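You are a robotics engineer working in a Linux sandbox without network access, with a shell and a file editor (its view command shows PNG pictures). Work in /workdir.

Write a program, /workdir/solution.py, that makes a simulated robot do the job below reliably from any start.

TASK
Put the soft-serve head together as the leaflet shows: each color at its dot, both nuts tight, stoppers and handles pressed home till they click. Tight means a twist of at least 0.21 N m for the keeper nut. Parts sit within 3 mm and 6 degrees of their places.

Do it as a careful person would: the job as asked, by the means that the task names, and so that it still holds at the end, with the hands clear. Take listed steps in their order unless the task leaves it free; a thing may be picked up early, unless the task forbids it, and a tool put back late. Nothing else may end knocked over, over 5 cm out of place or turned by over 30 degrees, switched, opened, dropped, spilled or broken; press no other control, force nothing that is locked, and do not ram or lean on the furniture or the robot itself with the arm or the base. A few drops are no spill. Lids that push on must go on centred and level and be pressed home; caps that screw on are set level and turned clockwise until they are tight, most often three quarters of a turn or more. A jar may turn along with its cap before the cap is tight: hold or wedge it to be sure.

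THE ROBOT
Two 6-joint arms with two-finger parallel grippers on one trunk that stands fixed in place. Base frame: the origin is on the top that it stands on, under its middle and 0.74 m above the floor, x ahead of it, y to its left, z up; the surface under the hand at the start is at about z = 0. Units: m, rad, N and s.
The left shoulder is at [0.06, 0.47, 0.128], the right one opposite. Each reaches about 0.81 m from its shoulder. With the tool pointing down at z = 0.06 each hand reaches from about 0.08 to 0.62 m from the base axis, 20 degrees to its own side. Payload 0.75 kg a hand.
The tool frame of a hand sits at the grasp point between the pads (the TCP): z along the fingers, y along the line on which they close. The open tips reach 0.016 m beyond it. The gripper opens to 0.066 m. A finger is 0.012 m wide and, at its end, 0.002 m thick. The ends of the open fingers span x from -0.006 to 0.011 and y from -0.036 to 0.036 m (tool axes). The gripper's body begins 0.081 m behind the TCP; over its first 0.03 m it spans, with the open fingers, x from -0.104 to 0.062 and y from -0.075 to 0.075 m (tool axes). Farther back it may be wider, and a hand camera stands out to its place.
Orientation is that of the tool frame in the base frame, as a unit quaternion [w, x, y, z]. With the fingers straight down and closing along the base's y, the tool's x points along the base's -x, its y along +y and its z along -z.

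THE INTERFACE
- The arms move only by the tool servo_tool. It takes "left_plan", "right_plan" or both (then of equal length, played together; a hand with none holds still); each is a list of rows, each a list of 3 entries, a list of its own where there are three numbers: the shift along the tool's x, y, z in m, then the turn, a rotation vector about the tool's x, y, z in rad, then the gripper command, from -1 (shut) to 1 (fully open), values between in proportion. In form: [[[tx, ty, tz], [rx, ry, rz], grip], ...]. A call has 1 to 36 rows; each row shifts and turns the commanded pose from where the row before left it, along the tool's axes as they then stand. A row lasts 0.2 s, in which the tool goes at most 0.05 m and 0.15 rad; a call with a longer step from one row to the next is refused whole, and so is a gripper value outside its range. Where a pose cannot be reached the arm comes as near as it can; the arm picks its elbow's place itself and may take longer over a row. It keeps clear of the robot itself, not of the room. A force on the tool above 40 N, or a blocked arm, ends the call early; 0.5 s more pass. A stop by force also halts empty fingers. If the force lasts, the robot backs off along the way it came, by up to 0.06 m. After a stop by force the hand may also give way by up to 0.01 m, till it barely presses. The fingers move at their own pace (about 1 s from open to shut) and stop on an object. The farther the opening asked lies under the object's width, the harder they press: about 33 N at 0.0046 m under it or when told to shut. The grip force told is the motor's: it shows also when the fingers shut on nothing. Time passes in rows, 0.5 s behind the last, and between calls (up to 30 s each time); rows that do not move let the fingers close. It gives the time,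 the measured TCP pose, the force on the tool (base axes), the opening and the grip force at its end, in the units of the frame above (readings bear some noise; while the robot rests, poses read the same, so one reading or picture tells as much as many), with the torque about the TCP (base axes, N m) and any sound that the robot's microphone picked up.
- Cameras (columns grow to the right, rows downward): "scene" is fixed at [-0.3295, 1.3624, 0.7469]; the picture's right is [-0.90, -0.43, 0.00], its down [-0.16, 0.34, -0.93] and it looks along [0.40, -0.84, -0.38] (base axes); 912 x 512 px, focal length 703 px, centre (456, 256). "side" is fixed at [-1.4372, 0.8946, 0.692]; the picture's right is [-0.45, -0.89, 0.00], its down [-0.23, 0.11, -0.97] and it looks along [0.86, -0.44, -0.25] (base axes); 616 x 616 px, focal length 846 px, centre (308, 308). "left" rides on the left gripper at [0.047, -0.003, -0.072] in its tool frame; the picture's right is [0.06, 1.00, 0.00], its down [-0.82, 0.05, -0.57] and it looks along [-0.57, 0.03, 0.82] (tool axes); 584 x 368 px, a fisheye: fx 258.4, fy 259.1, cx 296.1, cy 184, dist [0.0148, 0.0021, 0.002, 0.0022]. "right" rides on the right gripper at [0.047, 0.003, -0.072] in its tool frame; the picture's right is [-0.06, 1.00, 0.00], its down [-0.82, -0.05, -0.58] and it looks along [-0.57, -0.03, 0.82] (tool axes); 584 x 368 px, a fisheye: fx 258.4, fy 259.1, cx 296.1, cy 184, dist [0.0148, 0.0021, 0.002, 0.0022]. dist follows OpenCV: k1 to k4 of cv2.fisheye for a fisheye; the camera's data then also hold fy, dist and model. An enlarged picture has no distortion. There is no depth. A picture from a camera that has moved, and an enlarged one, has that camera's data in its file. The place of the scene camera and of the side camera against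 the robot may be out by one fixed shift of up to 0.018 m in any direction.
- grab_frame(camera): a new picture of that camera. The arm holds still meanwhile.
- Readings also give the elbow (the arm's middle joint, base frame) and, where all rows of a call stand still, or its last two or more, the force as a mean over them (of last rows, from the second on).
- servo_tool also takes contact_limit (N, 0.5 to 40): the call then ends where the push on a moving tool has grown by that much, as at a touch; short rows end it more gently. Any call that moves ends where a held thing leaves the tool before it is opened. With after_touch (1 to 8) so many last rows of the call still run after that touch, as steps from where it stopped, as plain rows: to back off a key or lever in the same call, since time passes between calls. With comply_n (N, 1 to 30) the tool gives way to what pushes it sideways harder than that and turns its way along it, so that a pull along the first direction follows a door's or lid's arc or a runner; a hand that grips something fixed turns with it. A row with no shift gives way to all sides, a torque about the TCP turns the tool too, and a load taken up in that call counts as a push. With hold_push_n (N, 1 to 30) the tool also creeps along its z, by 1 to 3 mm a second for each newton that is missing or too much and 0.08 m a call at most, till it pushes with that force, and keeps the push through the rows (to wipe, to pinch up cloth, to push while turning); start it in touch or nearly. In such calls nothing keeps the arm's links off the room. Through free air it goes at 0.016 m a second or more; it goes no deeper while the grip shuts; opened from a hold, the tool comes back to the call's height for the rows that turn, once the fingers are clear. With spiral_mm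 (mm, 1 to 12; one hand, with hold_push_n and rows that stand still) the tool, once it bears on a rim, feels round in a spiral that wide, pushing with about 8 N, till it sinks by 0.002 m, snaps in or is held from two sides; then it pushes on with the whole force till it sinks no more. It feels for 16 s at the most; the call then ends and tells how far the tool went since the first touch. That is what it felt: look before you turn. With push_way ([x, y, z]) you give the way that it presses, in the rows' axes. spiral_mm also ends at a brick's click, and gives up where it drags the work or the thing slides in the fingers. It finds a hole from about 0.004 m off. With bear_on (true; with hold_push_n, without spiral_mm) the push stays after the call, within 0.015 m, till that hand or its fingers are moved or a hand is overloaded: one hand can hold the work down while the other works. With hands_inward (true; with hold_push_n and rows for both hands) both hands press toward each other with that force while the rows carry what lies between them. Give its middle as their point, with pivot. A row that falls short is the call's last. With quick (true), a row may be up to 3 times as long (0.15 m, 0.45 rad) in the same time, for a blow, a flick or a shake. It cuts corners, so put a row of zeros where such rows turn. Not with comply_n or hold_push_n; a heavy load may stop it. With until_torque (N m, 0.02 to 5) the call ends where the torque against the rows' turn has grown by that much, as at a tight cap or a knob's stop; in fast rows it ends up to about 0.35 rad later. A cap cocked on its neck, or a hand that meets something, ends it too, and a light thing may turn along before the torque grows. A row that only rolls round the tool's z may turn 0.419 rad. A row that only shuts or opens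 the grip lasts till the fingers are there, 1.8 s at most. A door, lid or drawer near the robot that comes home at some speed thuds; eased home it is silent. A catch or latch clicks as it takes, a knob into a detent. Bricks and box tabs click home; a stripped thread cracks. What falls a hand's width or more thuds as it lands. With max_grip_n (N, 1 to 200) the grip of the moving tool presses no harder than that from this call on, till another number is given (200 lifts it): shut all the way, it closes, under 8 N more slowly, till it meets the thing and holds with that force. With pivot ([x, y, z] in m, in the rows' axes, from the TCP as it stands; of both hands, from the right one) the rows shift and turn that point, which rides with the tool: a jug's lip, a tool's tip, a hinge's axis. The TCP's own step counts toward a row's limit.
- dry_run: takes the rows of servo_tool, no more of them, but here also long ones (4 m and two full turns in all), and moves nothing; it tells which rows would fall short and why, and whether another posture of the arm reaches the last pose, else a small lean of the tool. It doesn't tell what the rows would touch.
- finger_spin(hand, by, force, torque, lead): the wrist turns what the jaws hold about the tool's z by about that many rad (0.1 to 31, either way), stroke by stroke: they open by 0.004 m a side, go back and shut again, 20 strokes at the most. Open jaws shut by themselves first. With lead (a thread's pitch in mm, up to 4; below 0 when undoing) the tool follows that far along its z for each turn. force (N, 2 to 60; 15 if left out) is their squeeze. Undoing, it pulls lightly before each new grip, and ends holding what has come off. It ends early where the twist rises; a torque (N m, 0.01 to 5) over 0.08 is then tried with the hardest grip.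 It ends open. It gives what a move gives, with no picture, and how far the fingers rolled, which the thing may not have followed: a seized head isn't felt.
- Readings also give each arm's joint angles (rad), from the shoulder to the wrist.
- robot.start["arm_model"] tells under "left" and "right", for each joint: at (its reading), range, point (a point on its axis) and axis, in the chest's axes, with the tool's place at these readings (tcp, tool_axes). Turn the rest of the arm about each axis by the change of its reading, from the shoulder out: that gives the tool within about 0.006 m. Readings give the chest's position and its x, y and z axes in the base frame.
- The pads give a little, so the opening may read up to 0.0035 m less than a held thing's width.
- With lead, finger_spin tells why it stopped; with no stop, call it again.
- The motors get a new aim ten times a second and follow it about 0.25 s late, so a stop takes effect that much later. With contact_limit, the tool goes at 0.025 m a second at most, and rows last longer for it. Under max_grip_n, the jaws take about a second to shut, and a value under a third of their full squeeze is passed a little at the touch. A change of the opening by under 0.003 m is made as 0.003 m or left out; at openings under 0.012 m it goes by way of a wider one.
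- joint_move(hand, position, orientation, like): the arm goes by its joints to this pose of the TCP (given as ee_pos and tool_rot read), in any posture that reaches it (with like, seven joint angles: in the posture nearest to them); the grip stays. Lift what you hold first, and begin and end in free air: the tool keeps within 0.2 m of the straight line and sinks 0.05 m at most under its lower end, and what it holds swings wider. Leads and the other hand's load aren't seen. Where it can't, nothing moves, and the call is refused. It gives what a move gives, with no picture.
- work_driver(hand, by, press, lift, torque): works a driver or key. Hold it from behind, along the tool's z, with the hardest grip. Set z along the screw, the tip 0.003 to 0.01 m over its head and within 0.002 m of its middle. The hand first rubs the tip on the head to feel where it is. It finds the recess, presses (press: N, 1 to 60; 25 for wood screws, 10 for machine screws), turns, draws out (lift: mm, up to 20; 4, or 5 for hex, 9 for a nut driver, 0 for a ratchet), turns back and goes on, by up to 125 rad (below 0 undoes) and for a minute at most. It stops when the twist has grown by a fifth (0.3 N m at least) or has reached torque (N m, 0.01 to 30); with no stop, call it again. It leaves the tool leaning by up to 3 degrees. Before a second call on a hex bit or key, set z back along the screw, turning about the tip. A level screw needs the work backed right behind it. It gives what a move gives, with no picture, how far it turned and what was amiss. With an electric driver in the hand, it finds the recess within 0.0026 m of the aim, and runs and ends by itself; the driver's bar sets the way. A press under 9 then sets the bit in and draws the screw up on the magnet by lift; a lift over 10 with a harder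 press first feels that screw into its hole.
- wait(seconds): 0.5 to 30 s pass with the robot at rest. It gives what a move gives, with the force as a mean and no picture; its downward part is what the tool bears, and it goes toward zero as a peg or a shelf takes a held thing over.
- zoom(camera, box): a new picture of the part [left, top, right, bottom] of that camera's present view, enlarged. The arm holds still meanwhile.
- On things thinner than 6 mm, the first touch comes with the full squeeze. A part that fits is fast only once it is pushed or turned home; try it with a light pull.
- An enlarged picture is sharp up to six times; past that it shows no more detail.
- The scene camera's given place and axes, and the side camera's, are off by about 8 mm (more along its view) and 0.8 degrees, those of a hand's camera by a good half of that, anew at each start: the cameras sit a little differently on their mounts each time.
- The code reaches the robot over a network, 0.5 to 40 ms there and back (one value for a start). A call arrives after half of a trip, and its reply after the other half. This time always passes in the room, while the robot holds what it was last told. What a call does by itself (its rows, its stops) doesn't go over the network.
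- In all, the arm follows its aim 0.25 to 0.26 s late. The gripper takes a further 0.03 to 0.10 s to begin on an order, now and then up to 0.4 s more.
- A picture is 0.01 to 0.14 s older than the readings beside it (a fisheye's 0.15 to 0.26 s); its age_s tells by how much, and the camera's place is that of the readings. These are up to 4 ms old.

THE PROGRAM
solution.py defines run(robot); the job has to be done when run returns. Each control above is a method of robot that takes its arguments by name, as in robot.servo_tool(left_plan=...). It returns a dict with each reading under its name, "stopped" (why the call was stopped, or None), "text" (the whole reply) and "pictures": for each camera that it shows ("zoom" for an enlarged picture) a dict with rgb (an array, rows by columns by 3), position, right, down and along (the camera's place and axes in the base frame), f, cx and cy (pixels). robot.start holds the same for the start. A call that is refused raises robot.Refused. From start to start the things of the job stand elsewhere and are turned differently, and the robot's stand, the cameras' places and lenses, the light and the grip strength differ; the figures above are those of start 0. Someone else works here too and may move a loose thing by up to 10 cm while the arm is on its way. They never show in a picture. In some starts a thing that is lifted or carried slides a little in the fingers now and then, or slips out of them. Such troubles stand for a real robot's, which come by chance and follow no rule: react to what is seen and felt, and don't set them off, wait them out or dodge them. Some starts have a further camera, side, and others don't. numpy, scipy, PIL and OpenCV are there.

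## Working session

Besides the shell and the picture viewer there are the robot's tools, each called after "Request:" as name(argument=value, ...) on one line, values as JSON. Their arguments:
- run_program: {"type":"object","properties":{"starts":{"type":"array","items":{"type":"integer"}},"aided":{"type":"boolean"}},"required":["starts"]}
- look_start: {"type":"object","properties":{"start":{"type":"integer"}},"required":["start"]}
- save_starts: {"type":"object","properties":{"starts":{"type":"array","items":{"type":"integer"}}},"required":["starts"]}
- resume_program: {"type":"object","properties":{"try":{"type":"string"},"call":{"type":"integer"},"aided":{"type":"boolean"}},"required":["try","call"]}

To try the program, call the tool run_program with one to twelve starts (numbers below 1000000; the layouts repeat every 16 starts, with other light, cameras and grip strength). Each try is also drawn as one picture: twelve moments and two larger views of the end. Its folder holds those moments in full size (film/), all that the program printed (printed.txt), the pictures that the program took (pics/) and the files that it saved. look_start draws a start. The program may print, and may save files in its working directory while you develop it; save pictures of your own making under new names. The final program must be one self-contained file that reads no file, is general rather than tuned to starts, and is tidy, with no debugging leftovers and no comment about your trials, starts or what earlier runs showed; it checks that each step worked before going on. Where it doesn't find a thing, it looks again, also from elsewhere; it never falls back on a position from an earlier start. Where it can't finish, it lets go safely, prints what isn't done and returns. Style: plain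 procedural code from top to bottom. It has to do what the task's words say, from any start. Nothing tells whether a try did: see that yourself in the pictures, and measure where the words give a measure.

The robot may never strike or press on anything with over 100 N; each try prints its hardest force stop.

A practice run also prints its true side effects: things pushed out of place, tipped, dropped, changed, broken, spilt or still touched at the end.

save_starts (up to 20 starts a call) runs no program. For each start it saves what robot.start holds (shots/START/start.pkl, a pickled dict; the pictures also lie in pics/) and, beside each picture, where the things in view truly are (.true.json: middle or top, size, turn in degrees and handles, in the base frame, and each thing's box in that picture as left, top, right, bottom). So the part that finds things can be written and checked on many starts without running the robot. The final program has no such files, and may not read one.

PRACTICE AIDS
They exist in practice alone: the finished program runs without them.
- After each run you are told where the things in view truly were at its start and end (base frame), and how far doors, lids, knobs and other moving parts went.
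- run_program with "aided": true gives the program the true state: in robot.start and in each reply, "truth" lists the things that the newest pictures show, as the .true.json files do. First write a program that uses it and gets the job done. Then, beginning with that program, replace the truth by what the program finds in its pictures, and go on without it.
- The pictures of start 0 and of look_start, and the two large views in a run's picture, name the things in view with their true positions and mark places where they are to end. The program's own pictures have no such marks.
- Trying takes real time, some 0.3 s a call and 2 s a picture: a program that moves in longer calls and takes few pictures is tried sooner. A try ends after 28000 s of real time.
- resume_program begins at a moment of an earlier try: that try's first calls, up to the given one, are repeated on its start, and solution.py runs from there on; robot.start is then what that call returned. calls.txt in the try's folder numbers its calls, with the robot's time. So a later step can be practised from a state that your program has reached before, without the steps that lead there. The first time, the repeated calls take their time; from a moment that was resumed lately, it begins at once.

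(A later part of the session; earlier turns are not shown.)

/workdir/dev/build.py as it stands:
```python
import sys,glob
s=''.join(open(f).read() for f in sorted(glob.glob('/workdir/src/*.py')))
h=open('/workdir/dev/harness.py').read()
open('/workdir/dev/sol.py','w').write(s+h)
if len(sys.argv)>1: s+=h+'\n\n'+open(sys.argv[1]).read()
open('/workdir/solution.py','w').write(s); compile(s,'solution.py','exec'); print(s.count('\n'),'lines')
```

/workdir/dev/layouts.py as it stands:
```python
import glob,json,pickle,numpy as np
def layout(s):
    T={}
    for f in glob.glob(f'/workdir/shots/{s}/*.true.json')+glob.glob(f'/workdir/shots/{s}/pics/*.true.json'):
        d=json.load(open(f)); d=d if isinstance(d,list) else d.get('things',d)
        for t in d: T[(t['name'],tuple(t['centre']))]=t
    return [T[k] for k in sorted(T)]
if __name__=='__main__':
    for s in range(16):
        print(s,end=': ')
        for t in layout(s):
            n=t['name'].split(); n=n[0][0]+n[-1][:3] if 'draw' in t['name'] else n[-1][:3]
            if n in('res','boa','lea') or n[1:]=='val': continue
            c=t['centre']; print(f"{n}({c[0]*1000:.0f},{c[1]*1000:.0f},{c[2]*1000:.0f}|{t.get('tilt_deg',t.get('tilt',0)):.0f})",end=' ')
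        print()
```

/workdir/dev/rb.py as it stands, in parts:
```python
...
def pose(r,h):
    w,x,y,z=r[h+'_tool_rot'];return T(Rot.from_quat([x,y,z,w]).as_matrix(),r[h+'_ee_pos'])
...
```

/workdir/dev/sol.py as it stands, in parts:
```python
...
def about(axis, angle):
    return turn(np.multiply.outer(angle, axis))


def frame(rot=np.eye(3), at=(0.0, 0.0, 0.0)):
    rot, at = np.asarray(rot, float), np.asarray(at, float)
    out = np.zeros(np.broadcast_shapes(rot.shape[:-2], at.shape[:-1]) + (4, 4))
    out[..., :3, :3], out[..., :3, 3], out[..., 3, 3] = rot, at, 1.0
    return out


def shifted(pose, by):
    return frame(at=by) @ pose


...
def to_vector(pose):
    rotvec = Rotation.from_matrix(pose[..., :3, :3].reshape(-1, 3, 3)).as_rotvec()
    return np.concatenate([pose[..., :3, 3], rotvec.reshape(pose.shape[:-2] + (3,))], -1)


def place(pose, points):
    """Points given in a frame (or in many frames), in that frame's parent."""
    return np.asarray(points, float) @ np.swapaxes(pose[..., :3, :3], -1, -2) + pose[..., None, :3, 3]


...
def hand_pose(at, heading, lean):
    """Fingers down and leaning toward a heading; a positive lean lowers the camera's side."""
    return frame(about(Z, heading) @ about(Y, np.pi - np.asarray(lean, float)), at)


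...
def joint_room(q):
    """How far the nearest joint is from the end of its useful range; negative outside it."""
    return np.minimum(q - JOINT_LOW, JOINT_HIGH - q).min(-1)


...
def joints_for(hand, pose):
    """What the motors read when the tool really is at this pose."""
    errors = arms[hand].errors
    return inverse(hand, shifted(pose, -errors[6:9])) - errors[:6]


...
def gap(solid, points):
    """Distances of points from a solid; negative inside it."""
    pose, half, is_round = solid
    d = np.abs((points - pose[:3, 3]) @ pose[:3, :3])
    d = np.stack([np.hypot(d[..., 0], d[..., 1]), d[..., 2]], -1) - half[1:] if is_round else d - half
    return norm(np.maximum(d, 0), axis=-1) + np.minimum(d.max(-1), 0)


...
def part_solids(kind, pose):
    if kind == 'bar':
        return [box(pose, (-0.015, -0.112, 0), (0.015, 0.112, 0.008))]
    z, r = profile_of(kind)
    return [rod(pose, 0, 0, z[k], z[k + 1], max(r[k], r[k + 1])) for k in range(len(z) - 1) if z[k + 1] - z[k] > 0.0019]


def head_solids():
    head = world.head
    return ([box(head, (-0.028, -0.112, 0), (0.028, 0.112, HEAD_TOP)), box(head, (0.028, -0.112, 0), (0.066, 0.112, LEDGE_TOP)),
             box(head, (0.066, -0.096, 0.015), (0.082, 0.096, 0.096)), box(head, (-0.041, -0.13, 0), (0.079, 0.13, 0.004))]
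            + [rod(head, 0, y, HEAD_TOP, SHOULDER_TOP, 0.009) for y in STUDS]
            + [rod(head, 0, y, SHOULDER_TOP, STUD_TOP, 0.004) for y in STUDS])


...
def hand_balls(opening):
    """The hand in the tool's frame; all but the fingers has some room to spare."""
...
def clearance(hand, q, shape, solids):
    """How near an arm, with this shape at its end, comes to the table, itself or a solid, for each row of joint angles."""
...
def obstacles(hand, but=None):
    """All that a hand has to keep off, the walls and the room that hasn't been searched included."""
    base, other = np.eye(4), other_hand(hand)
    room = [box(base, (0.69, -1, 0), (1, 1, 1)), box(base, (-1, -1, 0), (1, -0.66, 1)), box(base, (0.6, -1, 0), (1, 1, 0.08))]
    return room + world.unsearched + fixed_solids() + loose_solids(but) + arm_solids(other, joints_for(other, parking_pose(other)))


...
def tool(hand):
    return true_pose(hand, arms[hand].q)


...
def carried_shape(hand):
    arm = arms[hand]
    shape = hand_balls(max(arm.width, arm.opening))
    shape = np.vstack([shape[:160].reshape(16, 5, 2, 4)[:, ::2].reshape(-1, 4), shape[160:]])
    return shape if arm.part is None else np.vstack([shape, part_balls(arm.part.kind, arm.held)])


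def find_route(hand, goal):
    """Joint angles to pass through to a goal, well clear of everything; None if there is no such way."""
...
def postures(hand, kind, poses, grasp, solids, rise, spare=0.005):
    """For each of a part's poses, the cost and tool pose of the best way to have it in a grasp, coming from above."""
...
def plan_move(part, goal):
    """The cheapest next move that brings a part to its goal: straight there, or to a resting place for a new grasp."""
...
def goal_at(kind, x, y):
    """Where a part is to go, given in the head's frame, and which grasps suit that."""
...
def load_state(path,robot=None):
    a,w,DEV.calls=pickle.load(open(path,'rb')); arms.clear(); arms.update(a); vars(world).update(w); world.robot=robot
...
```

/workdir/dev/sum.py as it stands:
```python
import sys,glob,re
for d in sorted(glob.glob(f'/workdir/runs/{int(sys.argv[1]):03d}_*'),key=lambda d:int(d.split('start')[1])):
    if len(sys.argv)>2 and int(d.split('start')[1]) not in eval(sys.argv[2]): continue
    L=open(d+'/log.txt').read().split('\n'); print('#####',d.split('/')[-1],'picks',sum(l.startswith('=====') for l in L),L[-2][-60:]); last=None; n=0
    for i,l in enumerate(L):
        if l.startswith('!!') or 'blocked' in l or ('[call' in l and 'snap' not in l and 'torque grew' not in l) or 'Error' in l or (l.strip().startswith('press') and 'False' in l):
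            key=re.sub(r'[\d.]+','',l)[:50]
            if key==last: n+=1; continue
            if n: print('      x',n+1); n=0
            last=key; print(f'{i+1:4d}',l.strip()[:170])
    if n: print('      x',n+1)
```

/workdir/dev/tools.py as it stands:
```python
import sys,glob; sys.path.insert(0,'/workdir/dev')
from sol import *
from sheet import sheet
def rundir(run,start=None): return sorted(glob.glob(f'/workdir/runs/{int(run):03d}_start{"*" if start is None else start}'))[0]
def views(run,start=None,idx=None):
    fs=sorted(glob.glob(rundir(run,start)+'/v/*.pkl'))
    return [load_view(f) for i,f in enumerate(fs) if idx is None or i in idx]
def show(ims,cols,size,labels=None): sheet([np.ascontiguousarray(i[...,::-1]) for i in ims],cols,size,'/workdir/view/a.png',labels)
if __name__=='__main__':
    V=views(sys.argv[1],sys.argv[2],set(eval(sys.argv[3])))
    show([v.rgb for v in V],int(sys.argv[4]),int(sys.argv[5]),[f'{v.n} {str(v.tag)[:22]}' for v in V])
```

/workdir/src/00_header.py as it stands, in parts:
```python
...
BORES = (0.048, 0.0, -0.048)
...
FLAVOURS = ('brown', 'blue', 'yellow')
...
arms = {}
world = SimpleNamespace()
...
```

```bash
cd /workdir && cp -r src src_bak5 && python3 dev/sum.py 21 | cut -c1-200 | head -150; python3 dev/layouts.py
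```

```text
##### 021_start0 picks 11 le', 'handle', 'handle', 'nut', 'nut'] t=701 cpu=55 real=746
  59 !! stopper red the part was not gripped call 131
 147 !! bar metal no free way for the arm call 398
 170 KeyError: 'bar'
##### 021_start1 picks 4 , 'nut', 'spring', 'spring', 'spring'] t=431 cpu=41 real=470
  77 blocked 75 T[ 1.1  4.2 13.1] tilt 1/1
  81 blocked 77 T[ 1.1  3.1 13. ] tilt 1/2
  85 blocked 79 T[ 1.6  1.8 10.5] tilt 1/3
  89 blocked 81 T[0.3 4.8 9.8] tilt 0/1
  93 blocked 83 T[1.5 1.5 8. ] tilt 1/3
  97 blocked 85 T[1.  4.  7.2] tilt 1/2
 101 blocked 87 T[1.5 2.1 5. ] tilt 1/3
      x 2
 106 !! valve yellow the part does not go in call 200
 108 !! valve yellow the part cannot be put there as it is held call 202
      x 11
##### 021_start3 picks 20 , 'handle', 'handle', 'nut', 'nut'] t=1470 cpu=139 real=1688
  99 blocked 83 T[-7.9  3.1 -0.4] tilt 1/2
      x 2
 107 blocked 87 T[-8.   3.9 -0.4] tilt 1/2
 111 blocked 89 T[-7.3  4.2 -0.4] tilt 0/2
      x 3
 192 !! nut black the part cannot be found call 495
      x 2
 208 !! nut black the part is no longer where it was call 544
      x 2
 222 !! nut black the part was not gripped call 577
 234 blocked 219 T[-8.9  2.8  0.5] tilt 1/107
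 238 blocked 221 T[-8.8  2.   0.2] tilt 0/105
 242 blocked 223 T[-7.3  5.4 -1.3] tilt 0/88
      x 6
 263 !! nut black the part does not go in call 641
 295 !! nut black the part cannot be put there as it is held call 708
##### 021_start4 picks 18 END [] t=1308 cpu=71 real=1580
  51 blocked 67 T[1.1 0.4 0.1] tilt 1/2
  68 blocked 73 T[ 0.2  0.2 -0.3] tilt 0/1
 204 !! handle brown no free way for the arm call 578
##### 021_start5 picks 23 handle', 'handle', 'handle', 'nut'] t=1325 cpu=112 real=1604
  67 blocked 70 T[ 1.6  2.8 -0.2] tilt 1/3
 235 [call 779 t=1152.7] stopped in row 31 (right hand): the held thing left the tool; the commanded pose is now the measured one
 236 !! nut black stopped in row 31 (right hand): the held thing left the tool; the commanded pose is now the measured one call 641
 241 !! nut black the part is no longer where it was call 651
##### 021_start7 picks 16 END [] t=1256 cpu=65 real=1558
  41 blocked 62 T[-6.1 -3.3 -0.6] tilt 0/3
  45 blocked 64 T[-6.7 -2.5 -0. ] tilt 1/3
  49 blocked 66 T[-6.7 -2.8 -0.1] tilt 1/1
 209 [call 706 t=1101.3] stopped in row 6 (right hand): the held thing left the tool; the commanded pose is now the measured one
 210 !! handle brown stopped in row 6 (right hand): the held thing left the tool; the commanded pose is now the measured one call 590
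##### 021_start8 picks 11 e', 'handle', 'handle', 'nut', 'nut'] t=905 cpu=61 real=1025
 101 blocked 87 T[-0.8  4.1 -1.7] tilt 0/3
      x 5
 121 blocked 97 T[-0.5  4.  -1.3] tilt 0/2
 125 blocked 99 T[-0.9  3.2 -1. ] tilt 0/1
 162 blocked 113 T[-2.5  3.1  2. ] tilt 0/1
 177 blocked 119 T[-0.4  2.6 -0.3] tilt 1/1
 190 [call 594 t=839.6] right hand out of reach, approached as far as the arm can: row 5 (row 5: joint 6 at its end (1 is at the shoulder); short by 0.003 m and 0.052 rad)
      x 4
 196 !! nut black no place to look from call 492
      x 12
##### 021_start9 picks 3 , 'nut', 'spring', 'spring', 'spring'] t=466 cpu=40 real=500
  67 blocked 70 T[-0.6  2.8 -0.2] tilt 1/2
  71 blocked 72 T[-2.6  7.2  5.5] tilt 0/3
      x 3
  83 blocked 78 T[-1.8  5.8  3. ] tilt 0/3
  87 blocked 80 T[-0.8  2.6  0.5] tilt 1/1
  91 blocked 82 T[ 0.1  1.5 -0.1] tilt 1/2
  95 blocked 84 T[-1.4  2.5  0.3] tilt 2/3
  96 !! valve yellow the part does not go in call 229
  98 !! valve yellow the part cannot be put there as it is held call 231
      x 11
##### 021_start10 picks 19 END ['handle'] t=1412 cpu=98 real=1703
  36 !! stopper red the part was not gripped call 72
 105 blocked 90 T[-4.4 -0.3  0.2] tilt 1/2
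 109 blocked 92 T[-6.   2.7  2. ] tilt 0/3
 172 !! nut black the part is no longer where it was call 448
 214 blocked 133 T[-6.7 -0.9 -2.4] tilt 1/0
 268 !! handle yellow no grasp can be found call 735
      x 11
##### 021_start12 picks 10 le', 'handle', 'handle', 'nut', 'nut'] t=726 cpu=54 real=750
  99 blocked 83 T[-2.9 -0.2 -0.6] tilt 1/1
 118 !! spring coil the part is no longer where it was call 286
 143 !! bar metal no grasp can be found call 377
      x 12
0: chan(447,-299,12|87) bar(230,8,18|0) nut(278,-269,18|0) nut(413,-392,10|0) sto(212,-120,9|90) sto(271,-222,17|90) spr(74,112,15|0) spr(240,253,15|0) spr(466,158,15|0) than(331,-457,12|87) vhan(292,-173,20|87) 
1: chan(443,-242,20|87) bar(190,145,18|0) nut(216,-260,10|0) nut(342,-225,18|0) sto(234,-22,9|90) sto(244,-189,9|90) spr(112,265,15|0) spr(179,292,15|0) spr(448,66,15|0) than(521,-280,12|87) vhan(389,-54,12|87) 
2: chan(332,-225,42|0) bar(175,29,18|0) nut(115,-229,10|0) nut(342,-378,10|0) sto(85,-91,9|90) sto(152,-132,9|90) spr(153,201,15|0) spr(165,247,15|0) spr(215,447,15|0) than(239,-404,12|87) vhan(291,-192,20|87) 
3: chan(376,-310,20|87) bar(184,40,18|0) nut(128,-212,10|0) nut(258,-302,10|0) sto(210,-203,9|90) sto(220,-137,9|90) spr(249,70,15|0) spr(282,-72,17|15) spr(289,412,15|0) than(427,-402,19|85) vhan(362,-176,12|87) 
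4: chan(468,-123,12|87) bar(211,41,18|0) nut(226,-383,18|0) nut(227,-331,18|0) sto(191,-238,17|90) sto(240,-113,9|90) spr(305,427,15|0) spr(421,175,15|0) spr(462,-37,15|0) than(294,-310,20|87) vhan(274,-229,20|87) 
5: chan(398,-231,20|87) bar(182,69,18|0) nut(87,-264,10|0) nut(350,-274,18|0) sto(304,-227,17|90) sto(367,-59,9|90) spr(110,296,15|0) spr(272,138,15|0) spr(331,557,15|0) than(387,-327,16|97) vhan(402,-138,20|87) 
6: chan(363,-185,42|0) bar(145,-5,18|0) nut(53,-171,10|0) nut(407,-355,10|0) sto(119,-178,9|90) sto(184,-220,9|90) spr(234,-29,17|18) spr(247,244,11|90) spr(405,203,15|0) than(362,-245,42|0) vhan(363,-125,42|0) 
7: chan(472,-211,12|87) bar(185,-22,18|0) nut(244,-388,18|0) nut(300,-358,18|0) sto(290,-152,9|90) sto(308,-266,17|90) spr(188,256,23|0) spr(211,122,15|0) spr(391,188,15|0) than(327,-415,16|96) vhan(400,-216,19|85) 
8: chan(350,-370,20|87) bar(170,-70,18|0) nut(30,-257,10|0) nut(130,-277,14|90) sto(90,-165,9|90) sto(177,-237,9|90) spr(67,-102,15|0) spr(214,31,11|90) spr(342,110,15|0) than(382,-432,20|87) vhan(299,-197,14|91) 
9: chan(339,-352,20|87) bar(194,-95,18|0) nut(124,-310,10|0) nut(274,-326,18|0) sto(233,-269,9|90) sto(277,-184,9|90) spr(286,140,23|0) spr(422,345,15|0) spr(497,264,15|0) than(430,-395,20|87) vhan(446,-301,19|85) 
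10: chan(383,-330,15|96) bar(138,-47,18|0) nut(266,-371,18|0) nut(281,-496,13|31) sto(167,-287,9|90) sto(232,-318,17|90) spr(211,-61,11|90) spr(233,220,23|0) spr(390,137,15|0) than(319,-425,20|87) vhan(281,-250,18|102) 
11: chan(409,-161,12|87) bar(158,-15,18|0) nut(242,-398,18|0) nut(267,-340,18|0) sto(221,-240,17|90) sto(266,-156,9|90) spr(162,272,11|90) spr(267,163,11|90) spr(421,47,15|0) than(414,-360,12|87) vhan(347,-149,12|87) 
12: chan(435,-388,17|100) bar(246,-38,18|0) nut(265,-449,18|0) nut(355,-375,18|0) sto(247,-282,12|100) sto(279,-328,17|90) spr(155,39,15|0) spr(241,113,15|0) spr(362,278,11|90) than(502,-510,12|87) vhan(446,-263,12|87) 
13: chan(440,-220,19|85) bar(189,63,18|0) nut(220,-127,10|0) nut(381,-262,18|0) sto(284,-135,17|90) sto(312,-199,29|0) spr(176,224,15|0) spr(270,174,11|90) spr(328,454,11|90) than(443,-363,12|87) vhan(414,-119,17|77) 
14: chan(410,-327,20|87) bar(202,-4,18|0) nut(155,-305,10|0) nut(310,-299,18|0) sto(89,-136,9|90) sto(197,-168,9|90) spr(96,109,15|0) spr(190,310,15|0) spr(458,192,15|0) than(365,-389,19|85) vhan(323,-143,13|91) 
15: chan(563,-228,12|87) bar(233,5,18|0) nut(362,-458,10|0) nut(400,-395,10|0) sto(304,-236,29|0) sto(346,-174,17|90) spr(175,112,15|0) spr(182,280,11|90) spr(190,406,15|0) than(406,-301,42|0) vhan(487,-213,12|87) 
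```

View /workdir/start0/pics/000_scene.png

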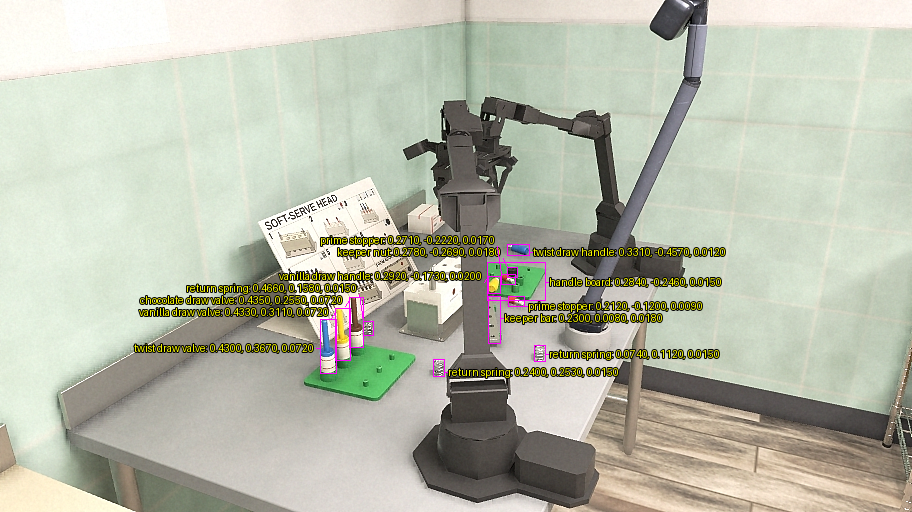

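```bash
cd /workdir && sed -n 60,108p runs/021_start1/log.txt | cut -c1-260; echo; sed -n 55,98p runs/021_start9/log.txt | cut -c1-260
```

```text
   carry 0.95 [ 0.71  0.76  1.09  1.12  1.27 -1.78]
   hold 70 0.70 foot [-0.  0.  0.] axis [ 0.1 -0.1 -0.1] 0.0164 T[ 2.3 -1.2 -0.1] tilt 1/1
   lower 1 [ 0.  -0.4  0.2] [-6.  3. -1.] [ 3.3  3.6 -0.7] 0.3
   sink 22.2/-1.0 21.8/0.0 19.1/0.3 15.4/0.6 15.4/0.9 13.4/1.0 10.5/0.8 6.3/0.3 3.2/0.6 0.9/3.3 0.8/4.2 0.8/5.8 [-0.4  0.5  0.8]
   [call 221 t=339.1] heard: snap
   press -0.0/0.0/6,2 0.2/0.2/8,2 0.3/0.2/11,4 0.3/0.3/12,5 0.5/0.2/12,6 True
   check 71 0.85 [-0.4  0.3 -0.2] [ 0.2 -1. ] T[ 2.9 -1.1 -0. ] tilt 0/0
-- checkpoint 2 after robot call 225
===== valve yellow left ang 15 lean 15 cost 0.1 pick 0.0 end 0.0 at [432. 326.  72.] rest None call 153 t=343 cpu=40 real=369
   last look 72 0.85 [-0.6 -0.2  0.1 -2.1 -3.2  0. ] T[ 3.4 -1.2  0.1] tilt 0/0
   lower 3 [ 0.5 -0.   0.1] [3. 1. 5.] [-0.3  0.1  0.7] 1.7
   grip 0.0105 0.012
   hold 73 0.39 foot [ 0.5 -0.3  0.3] axis [-0.3  0.5  0.1] 0.0105 T[-2.3  0.3 12.2] tilt 2/2
   carry 0.04 [-0.99  0.32  1.37 -0.01  1.2   0.11]
   hold 74 0.26 foot [-0.2  0.4 -0.6] axis [ 0.4 -0.3 -0.1] 0.0105 T[ 1.   4.  13.3] tilt 0/1
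   lower 4 [ 0.4 -0.8 11.2] [-15.  -4.   5.] [-0.7 -0.7 23.4] 10.1
   sink 73.2/13.3 [ 0.4 -0.8 73.2]
   blocked 75 T[ 1.1  4.2 13.1] tilt 1/1
   hold 76 0.40 foot [-0.9 -0.2 -0.1] axis [ 0.7  0.1 -0.2] 0.0105 T[ 1.   4.2 13.5] tilt 2/1
   lower 1 [ 1.6 -2.5 11.1] [-8. -6. -2.] [ 0.2 -1.  28.1] 17.2
   sink 73.1/10.9 [ 1.6 -2.5 73.1]
   blocked 77 T[ 1.1  3.1 13. ] tilt 1/2
   hold 78 0.44 foot [-0.7  0.3 -0. ] axis [ 0.5 -0.2 -0.1] 0.0105 T[ 1.2  3.  13.1] tilt 1/2
   lower 1 [ 0.3 -0.5 10.6] [-8.  2. -2.] [-1.3  0.3 26.4] 19.4
   sink 72.6/7.0 71.5/11.2 [ 2.2 -4.2 71.5]
   blocked 79 T[ 1.6  1.8 10.5] tilt 1/3
   hold 80 0.40 foot [ 0.1 -0.1  0.2] axis [-0.   0.2  0. ] 0.0105 T[ 1.3  2.8 11. ] tilt 1/2
   lower 1 [ 1.4 -0.9  7.8] [-4. -4. -1.] [ 2.4 -1.3 31.4] 21.9
   sink 69.8/9.5 [ 1.4 -0.9 69.8]
   blocked 81 T[0.3 4.8 9.8] tilt 0/1
   hold 82 0.21 foot [-1.3 -1.1  0.3] axis [ 0.4  0.5 -0.1] 0.0105 T[0.3 5.6 9.1] tilt 0/1
   lower 1 [ 0.2 -3.5  7.2] [-7. -6. -4.] [ 0.4 -2.  25. ] 17.3
   sink 69.2/7.7 69.0/10.2 [ 1.1 -6.3 69. ]
   blocked 83 T[1.5 1.5 8. ] tilt 1/3
   hold 84 0.43 foot [-0.7  0.2  1.6] axis [ 0.6 -0.1 -0.1] 0.0105 T[1.6 2.5 7.3] tilt 1/2
   lower 1 [0.5 0.8 5.3] [ 2.  2. -3.] [ 0.1 -0.5 19.2] 13.6
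   sink 67.3/5.6 67.2/9.7 [ 1.6 -0.9 67.2]
   blocked 85 T[1.  4.  7.2] tilt 1/2
   hold 86 0.23 foot [1.1 0.6 0.5] axis [-0.7 -0.3  0.2] 0.0105 T[0.4 4.6 6.2] tilt 1/1
   lower 1 [ 1.1 -3.3  4.2] [-6. -2. -1.] [ 0.9 -1.8 13.7] 6.7
   sink 66.2/7.0 66.1/9.3 [ 1.4 -3.1 66.1]
   blocked 87 T[1.5 2.1 5. ] tilt 1/3
   hold 88 0.45 foot [-0.1  0.6 -0.3] axis [ 0.2 -0.4 -0.1] 0.0105 T[1.1 3.1 5.4] tilt 0/3
   lower 7 [ 0.7 -0.8  3.9] [-3. -2.  2.] [-1.   2.3 13.8] 5.9
   sink 65.9/7.9 65.9/12.6 [ 2.4 -3.  65.9]
   blocked 89 T[1.  4.5 5.9] tilt 1/1
!! valve yellow the part does not go in call 200
   carry inf [-1.06  1.44  0.2  -1.28  2.06 -1.31]
!! valve yellow the part cannot be put there as it is held call 202

   press -0.0/0.0/7,4 0.2/0.1/11,6 0.3/0.1/15,8 0.3/0.1/16,6 1.1/0.3/16,5 True
   check 66 0.91 [-0.7  0.7  0.3] [ 1.1 -1. ] T[-0.8  2.6 -0. ] tilt 0/0
-- checkpoint 2 after robot call 202
===== valve yellow left ang 35 lean 35 cost 0.4 pick 0.3 end 0.2 at [359. 184.  72.] rest None call 135 t=316 cpu=38 real=336
   last look 67 0.75 [ 0.6 -0.3  0.7 -1.   0.8  0. ] T[-4.1  1.7  0.7] tilt 0/0
   lower 4 [ 0.4 -0.8 -0.5] [-3. -3. -5.] [ 1.9 -0.4  1.8] 1.3
   grip 0.0105 0.012
   hold 68 0.69 foot [ 2.4  1.  -1.7] axis [-1.3 -0.6  0.9] 0.0105 T[-4.1  1.9  0.7] tilt 1/1
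   carry 0.21 [-1.14  0.57  1.09 -0.04  0.81  0.14]
   hold 69 0.77 foot [ 0.3 -0.1 -0.2] axis [-0.2  0.   0.1] 0.0105 T[-1.3  2.3  0. ] tilt 2/1
   lower 5 [ 0.3 -0.3 -6.9] [-2. -2. -1.] [ 3.6 -6.6  1.5] -2.4
   sink 55.1/3.9 53.1/3.9 47.1/3.0 43.7/3.6 40.8/3.8 38.2/3.7 33.4/2.9 31.9/2.5 27.6/3.0 23.1/3.6 18.3/3.1 17.8/4.7 [ 0.6  0.7 17.8]
   blocked 70 T[-0.6  2.8 -0.2] tilt 1/2
   hold 71 0.37 foot [ 0.8  0.7 -0.2] axis [-0.9 -0.5  0.7] 0.0105 T[-3.   8.   5.5] tilt 1/1
   lower 4 [ 0.2 -2.4  3.5] [-8.  2.  2.] [ 2.  -4.9  8.2] -2.5
   sink 65.5/10.7 [ 0.2 -2.4 65.5]
   blocked 72 T[-2.6  7.2  5.5] tilt 0/3
   hold 73 0.40 foot [0.1 0.2 0.2] axis [-0.3 -0.1  0.3] 0.0105 T[-2.7  6.9  6. ] tilt 1/2
   lower 3 [-0.5 -2.7  3.2] [-7.  1.  2.] [ 1.7 -3.7  7.8] -0.6
   sink 65.2/8.4 65.4/7.5 [-0.2 -4.1 65.4]
   blocked 74 T[-1.7  6.5  5.3] tilt 1/3
   hold 75 0.47 foot [-0.5 -0.2  1.1] axis [ 0.4  0.1 -0.3] 0.0105 T[-2.   6.3  4.9] tilt 0/2
   lower 3 [ 2.2 -0.9  2.5] [-1. -5.  2.] [ 3.2 -6.5  4.5] -2.1
   sink 64.5/6.6 64.5/10.8 [ 2.4 -1.  64.5]
   blocked 76 T[-2.5  5.8  4.5] tilt 1/2
   hold 77 0.46 foot [ 1.7  0.1 -0.1] axis [-1.6  0.   1.3] 0.0105 T[-1.2  4.9  3.8] tilt 3/1
   lower 9 [-1.5  2.5  1. ] [ 7.  3. -1.] [-0.4  0.5  2.6] 1.9
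   sink 63.0/0.7 63.0/5.4 [-1.5  2.6 63. ]
   blocked 78 T[-1.8  5.8  3. ] tilt 0/3
   hold 79 0.69 foot [-3.5 -0.1  6.5] axis [ 2.7  0.1 -2.1] 0.0105 T[-1.2  2.4  0.6] tilt 2/2
   lower 3 [-2.5 -2.3 -1.6] [-2.  4. -3.] [ 2.6 -5.8  6. ] -3.0
   sink 60.4/9.0 60.5/10.7 [-2.8 -2.6 60.5]
   blocked 80 T[-0.8  2.6  0.5] tilt 1/1
   hold 81 0.72 foot [-0.5 -0.1  1. ] axis [ 0.4  0.  -0.3] 0.0105 T[-1.1  2.  -0.3] tilt 1/0
   lower 2 [ 0.3  0.4 -0.9] [8. 6. 3.] [ 1.6 -3.2  0.8] -3.0
   sink 61.1/3.8 55.5/3.8 51.4/4.5 46.2/4.4 40.1/4.4 34.4/3.8 32.5/8.9 30.8/7.4 27.6/7.1 26.1/8.9 23.9/9.8 [-0.4  1.2 23.9]
   blocked 82 T[ 0.1  1.5 -0.1] tilt 1/2
   hold 83 0.71 foot [ 1.  -0.3 -0.7] axis [-0.6  0.1  0.4] 0.0102 T[-1.2  2.6 -0.3] tilt 1/2
   lower 1 [-0.2  0.4 -1.7] [0. 1. 4.] [ 3.3 -6.2  1.9] 1.6
   sink 60.3/0.3 60.2/0.5 60.3/2.7 59.3/2.3 55.0/0.8 50.0/0.5 45.4/0.1 43.1/0.3 36.7/0.2 31.8/1.9 31.7/3.9 30.5/5.7 30.3/7.2 [ 1.5 -3.  30.3]
   blocked 84 T[-1.4  2.5  0.3] tilt 2/3
!! valve yellow the part does not go in call 229
   carry inf [0.03 0.75 1.42 0.1  1.86 0.04]
!! valve yellow the part cannot be put there as it is held call 231
```

```bash
cd /workdir && sed -n 50,66p runs/021_start0/log.txt | cut -c1-220; echo; sed -n 140,172p runs/021_start0/log.txt | cut -c1-220; echo; sed -n 30,44p runs/021_start10/log.txt | cut -c1-220;  echo; sed -n 195,212p runs/021_start4/log.txt | cut -c1-220; cat dev/tfit.py | head -30
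```

```text
   sink 19.8/1.4 17.5/1.6 15.3/1.9 13.0/2.8 9.6/2.9 5.9/1.5 3.8/2.3 2.1/5.1 2.0/8.9 [-0.1  0.7  2. ]
   [call 191 t=302.6] heard: snap
   press -0.0/0.0/8,5 0.2/0.3/12,6 0.4/0.5/13,7 0.4/0.9/12,8 0.4/0.9/14,10 0.4/0.9/17,5 0.5/0.7/18,3 0.5/0.7/20,3 0.5/0.9/19,2 0.5/0.9/19,3 0.5/0.9/20,4 0.6/0.8/22,3 1.2/0.6/24,2 True
   check 67 1.06 [-0.3  1.3  0.7] [ 0.  -1.5] T[ 3.3 -1.4 -0. ] tilt 0/0
-- checkpoint 1 after robot call 195
===== stopper red right ang 52 lean 38 cost 2.1 pick 1.3 end 0.9 at [ 276. -224.   17.] rest None call 127 t=307 cpu=40 real=334
   last look 68 0.96 [-0.2  0.6  0.2 -0.4 11.3  5.1] T[ 4.5 -1.  -0.1] tilt 90/90
   lower 2 [1.4 2.7 7.2] [  7.  -1. -14.] [ 2.3  3.2 11.3] 2.0
   grip 0.0275 0.018
!! stopper red the part was not gripped call 131
candidates stopper [0.8, 0.0, 0.0, 0.0, 0.0, 0.0]
examine stopper red 0.81 [ 0.2585 -0.2127  0.017   0.421   1.5341 -0.421 ] False
===== stopper red right ang -60 lean 30 cost 3.0 pick 1.1 end 2.0 at [ 276. -223.   17.] rest None call 138 t=334 cpu=43 real=360
   last look 74 0.67 [-0.9  0.3 -0.5  2.6 12.2  2.7] T[ 3.7 -0.6 -0.6] tilt 91/90
   lower 4 [ 0.5 -0.3 -0.5] [-1. -0. -4.] [-2.3 -2.3  3. ] 1.7
   grip 0.0163 0.018
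   hold 75 0.45 foot [ 0.1  0.1 -0.1] axis [-0.3 -0.2 -0.5] 0.0163 T[ 3.9 -0.2 -0.4] tilt 91/90

-- checkpoint 8 after robot call 491
===== bar metal right ang 20 lean 20 cost 0.3 pick 0.2 end 0.1 at [234.   8.  18.] rest None call 389 t=678 cpu=53 real=716
   last look 102 0.84 [  1.   -1.6  -0.8 -13.5  19.9   0.1] T[ 4.7 -1.3 -0.8] tilt 1/0
   lower 4 [ 0.1 -0.5  0.3] [ 1.  4. -1.] [0.4 0.2 0.5] 1.2
   grip 0.0292 0.03
   hold 103 0.73 foot [-0.2  0.  -0.2] axis [-0.1  1.1  0. ] 0.0292 T[ 3.6 -2.3 -0.6] tilt 2/2
   carry 0.15 [ 0.96  0.48  1.17  0.23  1.26 -0.68]
!! bar metal no free way for the arm call 398
Traceback (most recent call last):
  File "solution.py", line 1780, in run
    try: _run(Proxy(robot))
         ~~~~^^^^^^^^^^^^^^
  File "solution.py", line 1702, in run
    carry_out(kind, colour, x, y)
    ~~~~~~~~~^^^^^^^^^^^^^^^^^^^^
  File "solution.py", line 1662, in carry_out
    free_hands()
    ~~~~~~~~~~^^
  File "solution.py", line 1643, in free_hands
    lay_down(hand, *resting_places(part))
                    ~~~~~~~~~~~~~~^^^^^^
  File "solution.py", line 1277, in resting_places
    poses = [pose for pose in resting_poses(part.kind) if abs(pose[2, 2]) < 0.1][::2] + [frame()] * (part.kind in ('nut', 'spring'))
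                              ~~~~~~~~~~~~~^^^^^^^^^^^
  File "solution.py", line 893, in resting_poses
    z, r = profile_of(kind)
           ~~~~~~~~~~^^^^^^
  File "solution.py", line 242, in profile_of
    return np.array([corner[:2] for corner in PROFILES[kind]]).T / 1000
                                              ~~~~~~~~^^^^^^
KeyError: 'bar'

END ['bar', 'handle', 'handle', 'handle', 'nut', 'nut'] t=701 cpu=55 real=746

dots [[1.0, 0.0, 0.0], [0.0, 1.0, 0.0], [0.0, 0.0, 1.0]]
-- checkpoint 0 after robot call 126
===== stopper red right ang 60 lean 30 cost 2.2 pick 1.2 end 1.0 at [ 162. -287.    9.] rest None call 67 t=216 cpu=35 real=242
   last look 59 0.95 [ 0.2 -0.3 -0.3  2.5 -1.5 -2.7] T[-4.5 -0.2 -0.2] tilt 90/90
   lower 2 [-0.3  1.7  4.8] [ -2.   9. -23.] [ 0.   0.4 20.3] 2.1
   grip 0.0276 0.018
!! stopper red the part was not gripped call 72
candidates stopper [0.86, 0.0, 0.0, 0.0, 0.0, 0.0]
examine stopper red 0.91 [ 0.1429 -0.283   0.0092  0.1643  1.5653 -0.1679] False
===== stopper red right ang 90 lean 0 cost 3.0 pick 0.6 end inf at [ 162. -287.    9.] rest [ 0.36 -0.5   0.01] call 79 t=243 cpu=38 real=271
   last look 65 0.90 [-0.  -0.1 -0.1  1.4 -3.1 -1.9] T[-4.5 -0.3 -0.1] tilt 90/90
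   lower 3 [0.5 0.6 0.5] [-3.  2. -1.] [0.  0.5 1.4] 1.6
   grip 0.0161 0.018
   hold 66 0.81 foot [ 0.1 -0.5 -0. ] axis [0.  0.6 0.2] 0.0161 T[-5.3 -0.3 -0.1] tilt 91/91
   carry 0.09 [-0.07  0.16  2.11 -0.04  0.84 -0.07]

   stroke 19.1 0.03 0.03 0.0268 [-0.1 -0.1 23.6]
   stroke 24.4 -0.05 0.09 0.0261 [-0.2 -0.3 24.4]
   stroke 29.8 -0.02 0.05 0.0263 [ 0.1  0.  25.4]
   stroke 35.2 -0.08 0.03 0.0268 [ 0.   0.5 25.9]
   [call 681 t=1083.9] stopped in row 29 (right hand): the torque grew by the amount asked; the commanded pose is now the measured one
   tight 38.3 [0, 0, np.float64(0.14), np.float64(0.2), np.float64(0.2), np.float64(0.28), np.float64(0.31), np.float64(0.38), np.float64(0.42), np.float64(0.43), np.float64(0.46)] 0.08
   check 116 0.90 [ 0.5  0.  -0.9] [-0.2 -0.4] T[ 1.4 -0.9 -0. ] tilt 0/0
-- checkpoint 11 after robot call 694
===== handle brown right ang 110 lean 23 cost 10.0 pick 0.6 end inf at [ 469. -124.   12.] rest [0.09 0.11 0.01] call 577 t=1098 cpu=61 real=1314
!! handle brown no free way for the arm call 578
===== handle brown right ang -90 lean 12 cost 10.1 pick 0.8 end inf at [ 469. -124.   12.] rest [0.15 0.09 0.01] call 580 t=1104 cpu=63 real=1319
   last look 117 0.88 [  0.1  -0.1  -1.2  23.2 -10.3  13.7] T[ 1.2 -0.5 -1.9] tilt 88/87
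   lower 4 [-0.3 -0.8 -1.7] [-4.  7. -2.] [-1.6 -2.4  3.3] 0.5
   grip 0.0244 0.026
   hold 118 0.78 foot [0.2 0.9 0.2] axis [ 0.  -0.8 -0.9] 0.0244 T[ 1.6 -0.2 -1.4] tilt 86/86
   carry 0.0 [ 1.37  0.74  1.13 -0.    1.33 -0.5 ]
   hold 119 0.75 foot [ 0.   0.5 -0.5] axis [-0.  -0.6  0.5] 0.0244 T[ 0.1 -0.5 -0.2] tilt 86/86
   lower 4 [-1.9 -0.2  0.7] [-0.  4. -0.] [-0.8  0.8  1. ] 1.0
from tools import *
import time
from layouts import layout
COL={'chocolate':'brown','twist':'blue','vanilla':'yellow','prime':'red','keeper':'black','return':'coil'}
def mkpart(name): w=name.split(); return SimpleNamespace(kind=w[-1],colour=COL[w[0]],pose=None)
def dataset(s):
    run=7 if s==8 else 8
    load_state(rundir(run,s)+'/state.pkl'); V=views(run,s)
    if s==6: V=[v for v in V if v.hand=='left']
    for v in V: v.camera=camera_of(v)
    for hand in SIDE:
        S=[v for v in V if v.hand==hand and v.tag=='cal']
        if not S: continue
        px=np.concatenate([v.smooth[:300:6,::6].reshape(-1,3) for v in S]); px=px[(px.min(1)>60)&(px.max(1)<235)&(px.min(1)>.7*px.max(1))]
        arms[hand].grey=np.median(px/px.mean(1,keepdims=True),0)
    G={}
    for v in V:
        if isinstance(v.tag,tuple): G.setdefault((v.tag[0],tuple(v.tag[1])),[]).append(v)
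    return V,G
def draw(v,kind,pose):
    im=v.rgb.copy()
    P=helix() if kind=='spring' else bar_outline(v,pose)[0] if kind=='bar' else round_outline(kind,eye_in(v,pose))[0]
    for p in project(v,place(pose,P)): cv2.circle(im,tuple(np.round(p*8).astype(int).tolist()),14,(255,0,255),-1,cv2.LINE_AA,3)
    return im
if __name__=='__main__':
  ims=[];lab=[];L={}
  for s in eval(sys.argv[1]):
    E=[];V,G=dataset(s); T={(t['name'],tuple(t['centre'])):t for t in layout(s)}
    for (name,c),vs in G.items():
        part=mkpart(name); c=np.array(c)
```

```bash
cd /workdir && cat dev/tools.py | head -30; cat > dev/troute.py <<'EOF'
from tfit import *
def explain(hand,goal):
    shape, solids = carried_shape(hand), obstacles(hand, arms[hand].part)
    ends = np.array([arms[hand].q, goal])
    print('ends',ends.round(2),joint_room(ends), clearance(hand, ends + arms[hand].errors[:6], shape, solids))
    for i,s in enumerate(solids):
        c=clearance(hand, ends + arms[hand].errors[:6], shape, [s])
        if c.min()<.02: print(i,s[0][:3,3].round(3),s[1],c)
    t=time.time(); r=find_route(hand,goal); print(None if r is None else np.array(r).round(2), time.time()-t)
if __name__=='__main__':
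    load_state(rundir(21,0)+'/state.pkl'); print(to_vector(world.head))
    h='right'; a=arms[h]; goal=goal_at('bar',0,0)
    print(a.part, tool(h)[:3,3])
    grasp = SimpleNamespace(pose=inv(a.held), width=a.width)
    if a.part is None: a.part=[p for p in world.parts if p.kind=='bar'][0]
    effort, tools = postures(h, 'bar', [goal.pose], grasp, obstacles(h), goal.rise, 0.0015)
    explain(h,joints_for(h, shifted(tools[0], goal.rise*Z)))
    load_state(rundir(21,4)+'/state11.pkl'); print(to_vector(world.head))
    part=[p for p in world.parts if p.kind=='handle' and p.colour=='brown'][0]
    m=plan_move(part,goal_at('handle',0,.048)); arms[m.hand].opening=.048
    explain(m.hand,joints_for(m.hand, shifted(m.tool, .04*Z)))
EOF
cd dev && python3 build.py exp/full.py 2>/dev/null; cd /workdir && python3 dev/build.py exp/full.py && cd dev && python3 troute.py
```

```text
import sys,glob; sys.path.insert(0,'/workdir/dev')
from sol import *
from sheet import sheet
def rundir(run,start=None): return sorted(glob.glob(f'/workdir/runs/{int(run):03d}_start{"*" if start is None else start}'))[0]
def views(run,start=None,idx=None):
    fs=sorted(glob.glob(rundir(run,start)+'/v/*.pkl'))
    return [load_view(f) for i,f in enumerate(fs) if idx is None or i in idx]
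def show(ims,cols,size,labels=None): sheet([np.ascontiguousarray(i[...,::-1]) for i in ims],cols,size,'/workdir/view/a.png',labels)
if __name__=='__main__':
    V=views(sys.argv[1],sys.argv[2],set(eval(sys.argv[3])))
    show([v.rgb for v in V],int(sys.argv[4]),int(sys.argv[5]),[f'{v.n} {str(v.tag)[:22]}' for v in V])
1868 lines
[ 0.3331 -0.0012  0.      0.      0.     -0.0032]
namespace(kind='bar', colour='metal', pose=None, last=None, failed=[], placed=False, home=False) [0.2339 0.0044 0.1584]
ends [[ 1.31  0.79  0.63 -0.25  2.    2.32]
 [ 0.96  0.48  1.    0.22  1.42 -0.64]] [0.1248 0.5813] [0.0314 0.0124]
39 [0.333 0.047 0.144] [0.006 0.006 0.032] [0.0601 0.0152]
40 [0.333 0.047 0.177] [0.006 0.006 0.001] [0.0585 0.0132]
44 [ 0.333 -0.001  0.144] [0.006 0.006 0.032] [0.0643 0.0139]
45 [ 0.333 -0.001  0.177] [0.006 0.006 0.001] [0.0647 0.0124]
49 [ 0.333 -0.049  0.144] [0.006 0.006 0.032] [0.0428 0.0152]
50 [ 0.333 -0.049  0.177] [0.006 0.006 0.001] [0.0486 0.0132]
[[ 1.34  0.25  1.1  -0.25  2.05  2.34]
 [ 0.93 -0.    1.43  0.23  1.48 -0.66]
 [ 0.96  0.48  1.    0.22  1.42 -0.64]] 0.6399257183074951
[ 0.3311 -0.0009  0.      0.      0.      0.0026]
ends [[ 0.93  0.35  1.1   0.02  1.69  0.32]
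 [ 0.63  0.99  0.57  0.28  1.92 -2.48]] [0.4269 0.1498] [0.0407 0.0269]
[[ 0.93  0.47  0.85  0.02  1.82  0.32]
 [ 0.97  0.24  0.71  0.07  1.86 -1.23]
 [ 0.62  0.9   0.5   0.3   2.07 -2.44]
 [ 0.63  0.99  0.57  0.28  1.92 -2.48]] 0.4378364086151123
```

```bash
cd /workdir && cat > dev/tbar.py <<'EOF'
from tfit import *
for run,s in ((21,0),(21,12),(11,15),(21,4),(21,9),(21,1)):
    load_state(rundir(run,s)+('/state0.pkl' if run==21 else '/state.pkl'))
    bar=[p for p in world.parts if p.kind=='bar'][0]
    print(s,'head',to_vector(world.head)[[0,1,5]].round(3),'bar in head',to_vector(inv(world.head)@bar.pose).round(3))
    solids=head_solids()+[x for c,y in zip(FLAVOURS,BORES) for x in part_solids('valve',world.head@frame(at=(0,y,.05)))+part_solids('spring',world.head@frame(at=(0,y,.112)))]
    for side in (0,8,12,16,22,28):
        out=[]
        for fw in (0,20,35):
            best=-1
            for sg in (1,-1):
              for sp in (0,np.pi):
                g=frame(at=(0,0,.004))@frame(about(Y,sg*np.radians(side)))@hand_pose(np.zeros(3),np.pi/2,np.radians(fw))@frame(at=(-.003,0,-.007))
                T=bar.pose@frame(about(Z,sp))@g; B=hand_balls(.04); P=place(T,B[:,:3])
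                best=max(best,min((gap(x,P)-B[:,3]).min() for x in solids))
            out.append(round(best*1000))
        print('   side',side,out)
EOF
cd dev && python3 tbar.py
```

```text
0 head [ 0.333 -0.001 -0.003] bar in head [-0.099  0.009  0.014  0.013 -0.035  0.465]
   side 0 [5, 10, 19]
   side 8 [17, 21, 29]
   side 12 [23, 27, 35]
   side 16 [30, 33, 38]
   side 22 [38, 38, 39]
   side 28 [39, 40, 40]
12 head [ 0.327 -0.1    0.006] bar in head [-0.084  0.061  0.014 -0.008 -0.007 -0.134]
   side 0 [-22, -21, -18]
   side 8 [-9, -8, -7]
   side 12 [-2, -2, -1]
   side 16 [5, 6, 5]
   side 22 [16, 16, 15]
   side 28 [25, 24, 24]
15 head [0.331 0.001 0.003] bar in head [-0.096  0.006  0.014  0.007 -0.011 -0.041]
   side 0 [-11, -11, -10]
   side 8 [2, 2, 2]
   side 12 [9, 9, 8]
   side 16 [16, 16, 14]
   side 22 [27, 27, 23]
   side 28 [35, 34, 33]
4 head [ 0.331 -0.001  0.003] bar in head [-0.119  0.042  0.014  0.002  0.003 -0.077]
   side 0 [12, 13, 15]
   side 8 [25, 25, 26]
   side 12 [32, 32, 32]
   side 16 [39, 39, 38]
   side 22 [49, 49, 47]
   side 28 [57, 56, 56]
9 head [ 0.329 -0.048  0.012] bar in head [-0.137 -0.045  0.014  0.     0.004 -0.149]
   side 0 [30, 32, 35]
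   side 8 [43, 44, 46]
   side 12 [50, 51, 52]
   side 16 [57, 57, 58]
   side 22 [67, 68, 68]
   side 28 [73, 73, 73]
1 head [ 0.333  0.099 -0.004] bar in head [-0.141  0.043  0.014 -0.008  0.012  0.043]
   side 0 [32, 33, 34]
   side 8 [45, 45, 45]
   side 12 [51, 51, 51]
   side 16 [58, 58, 57]
   side 22 [69, 69, 66]
   side 28 [77, 77, 76]
```

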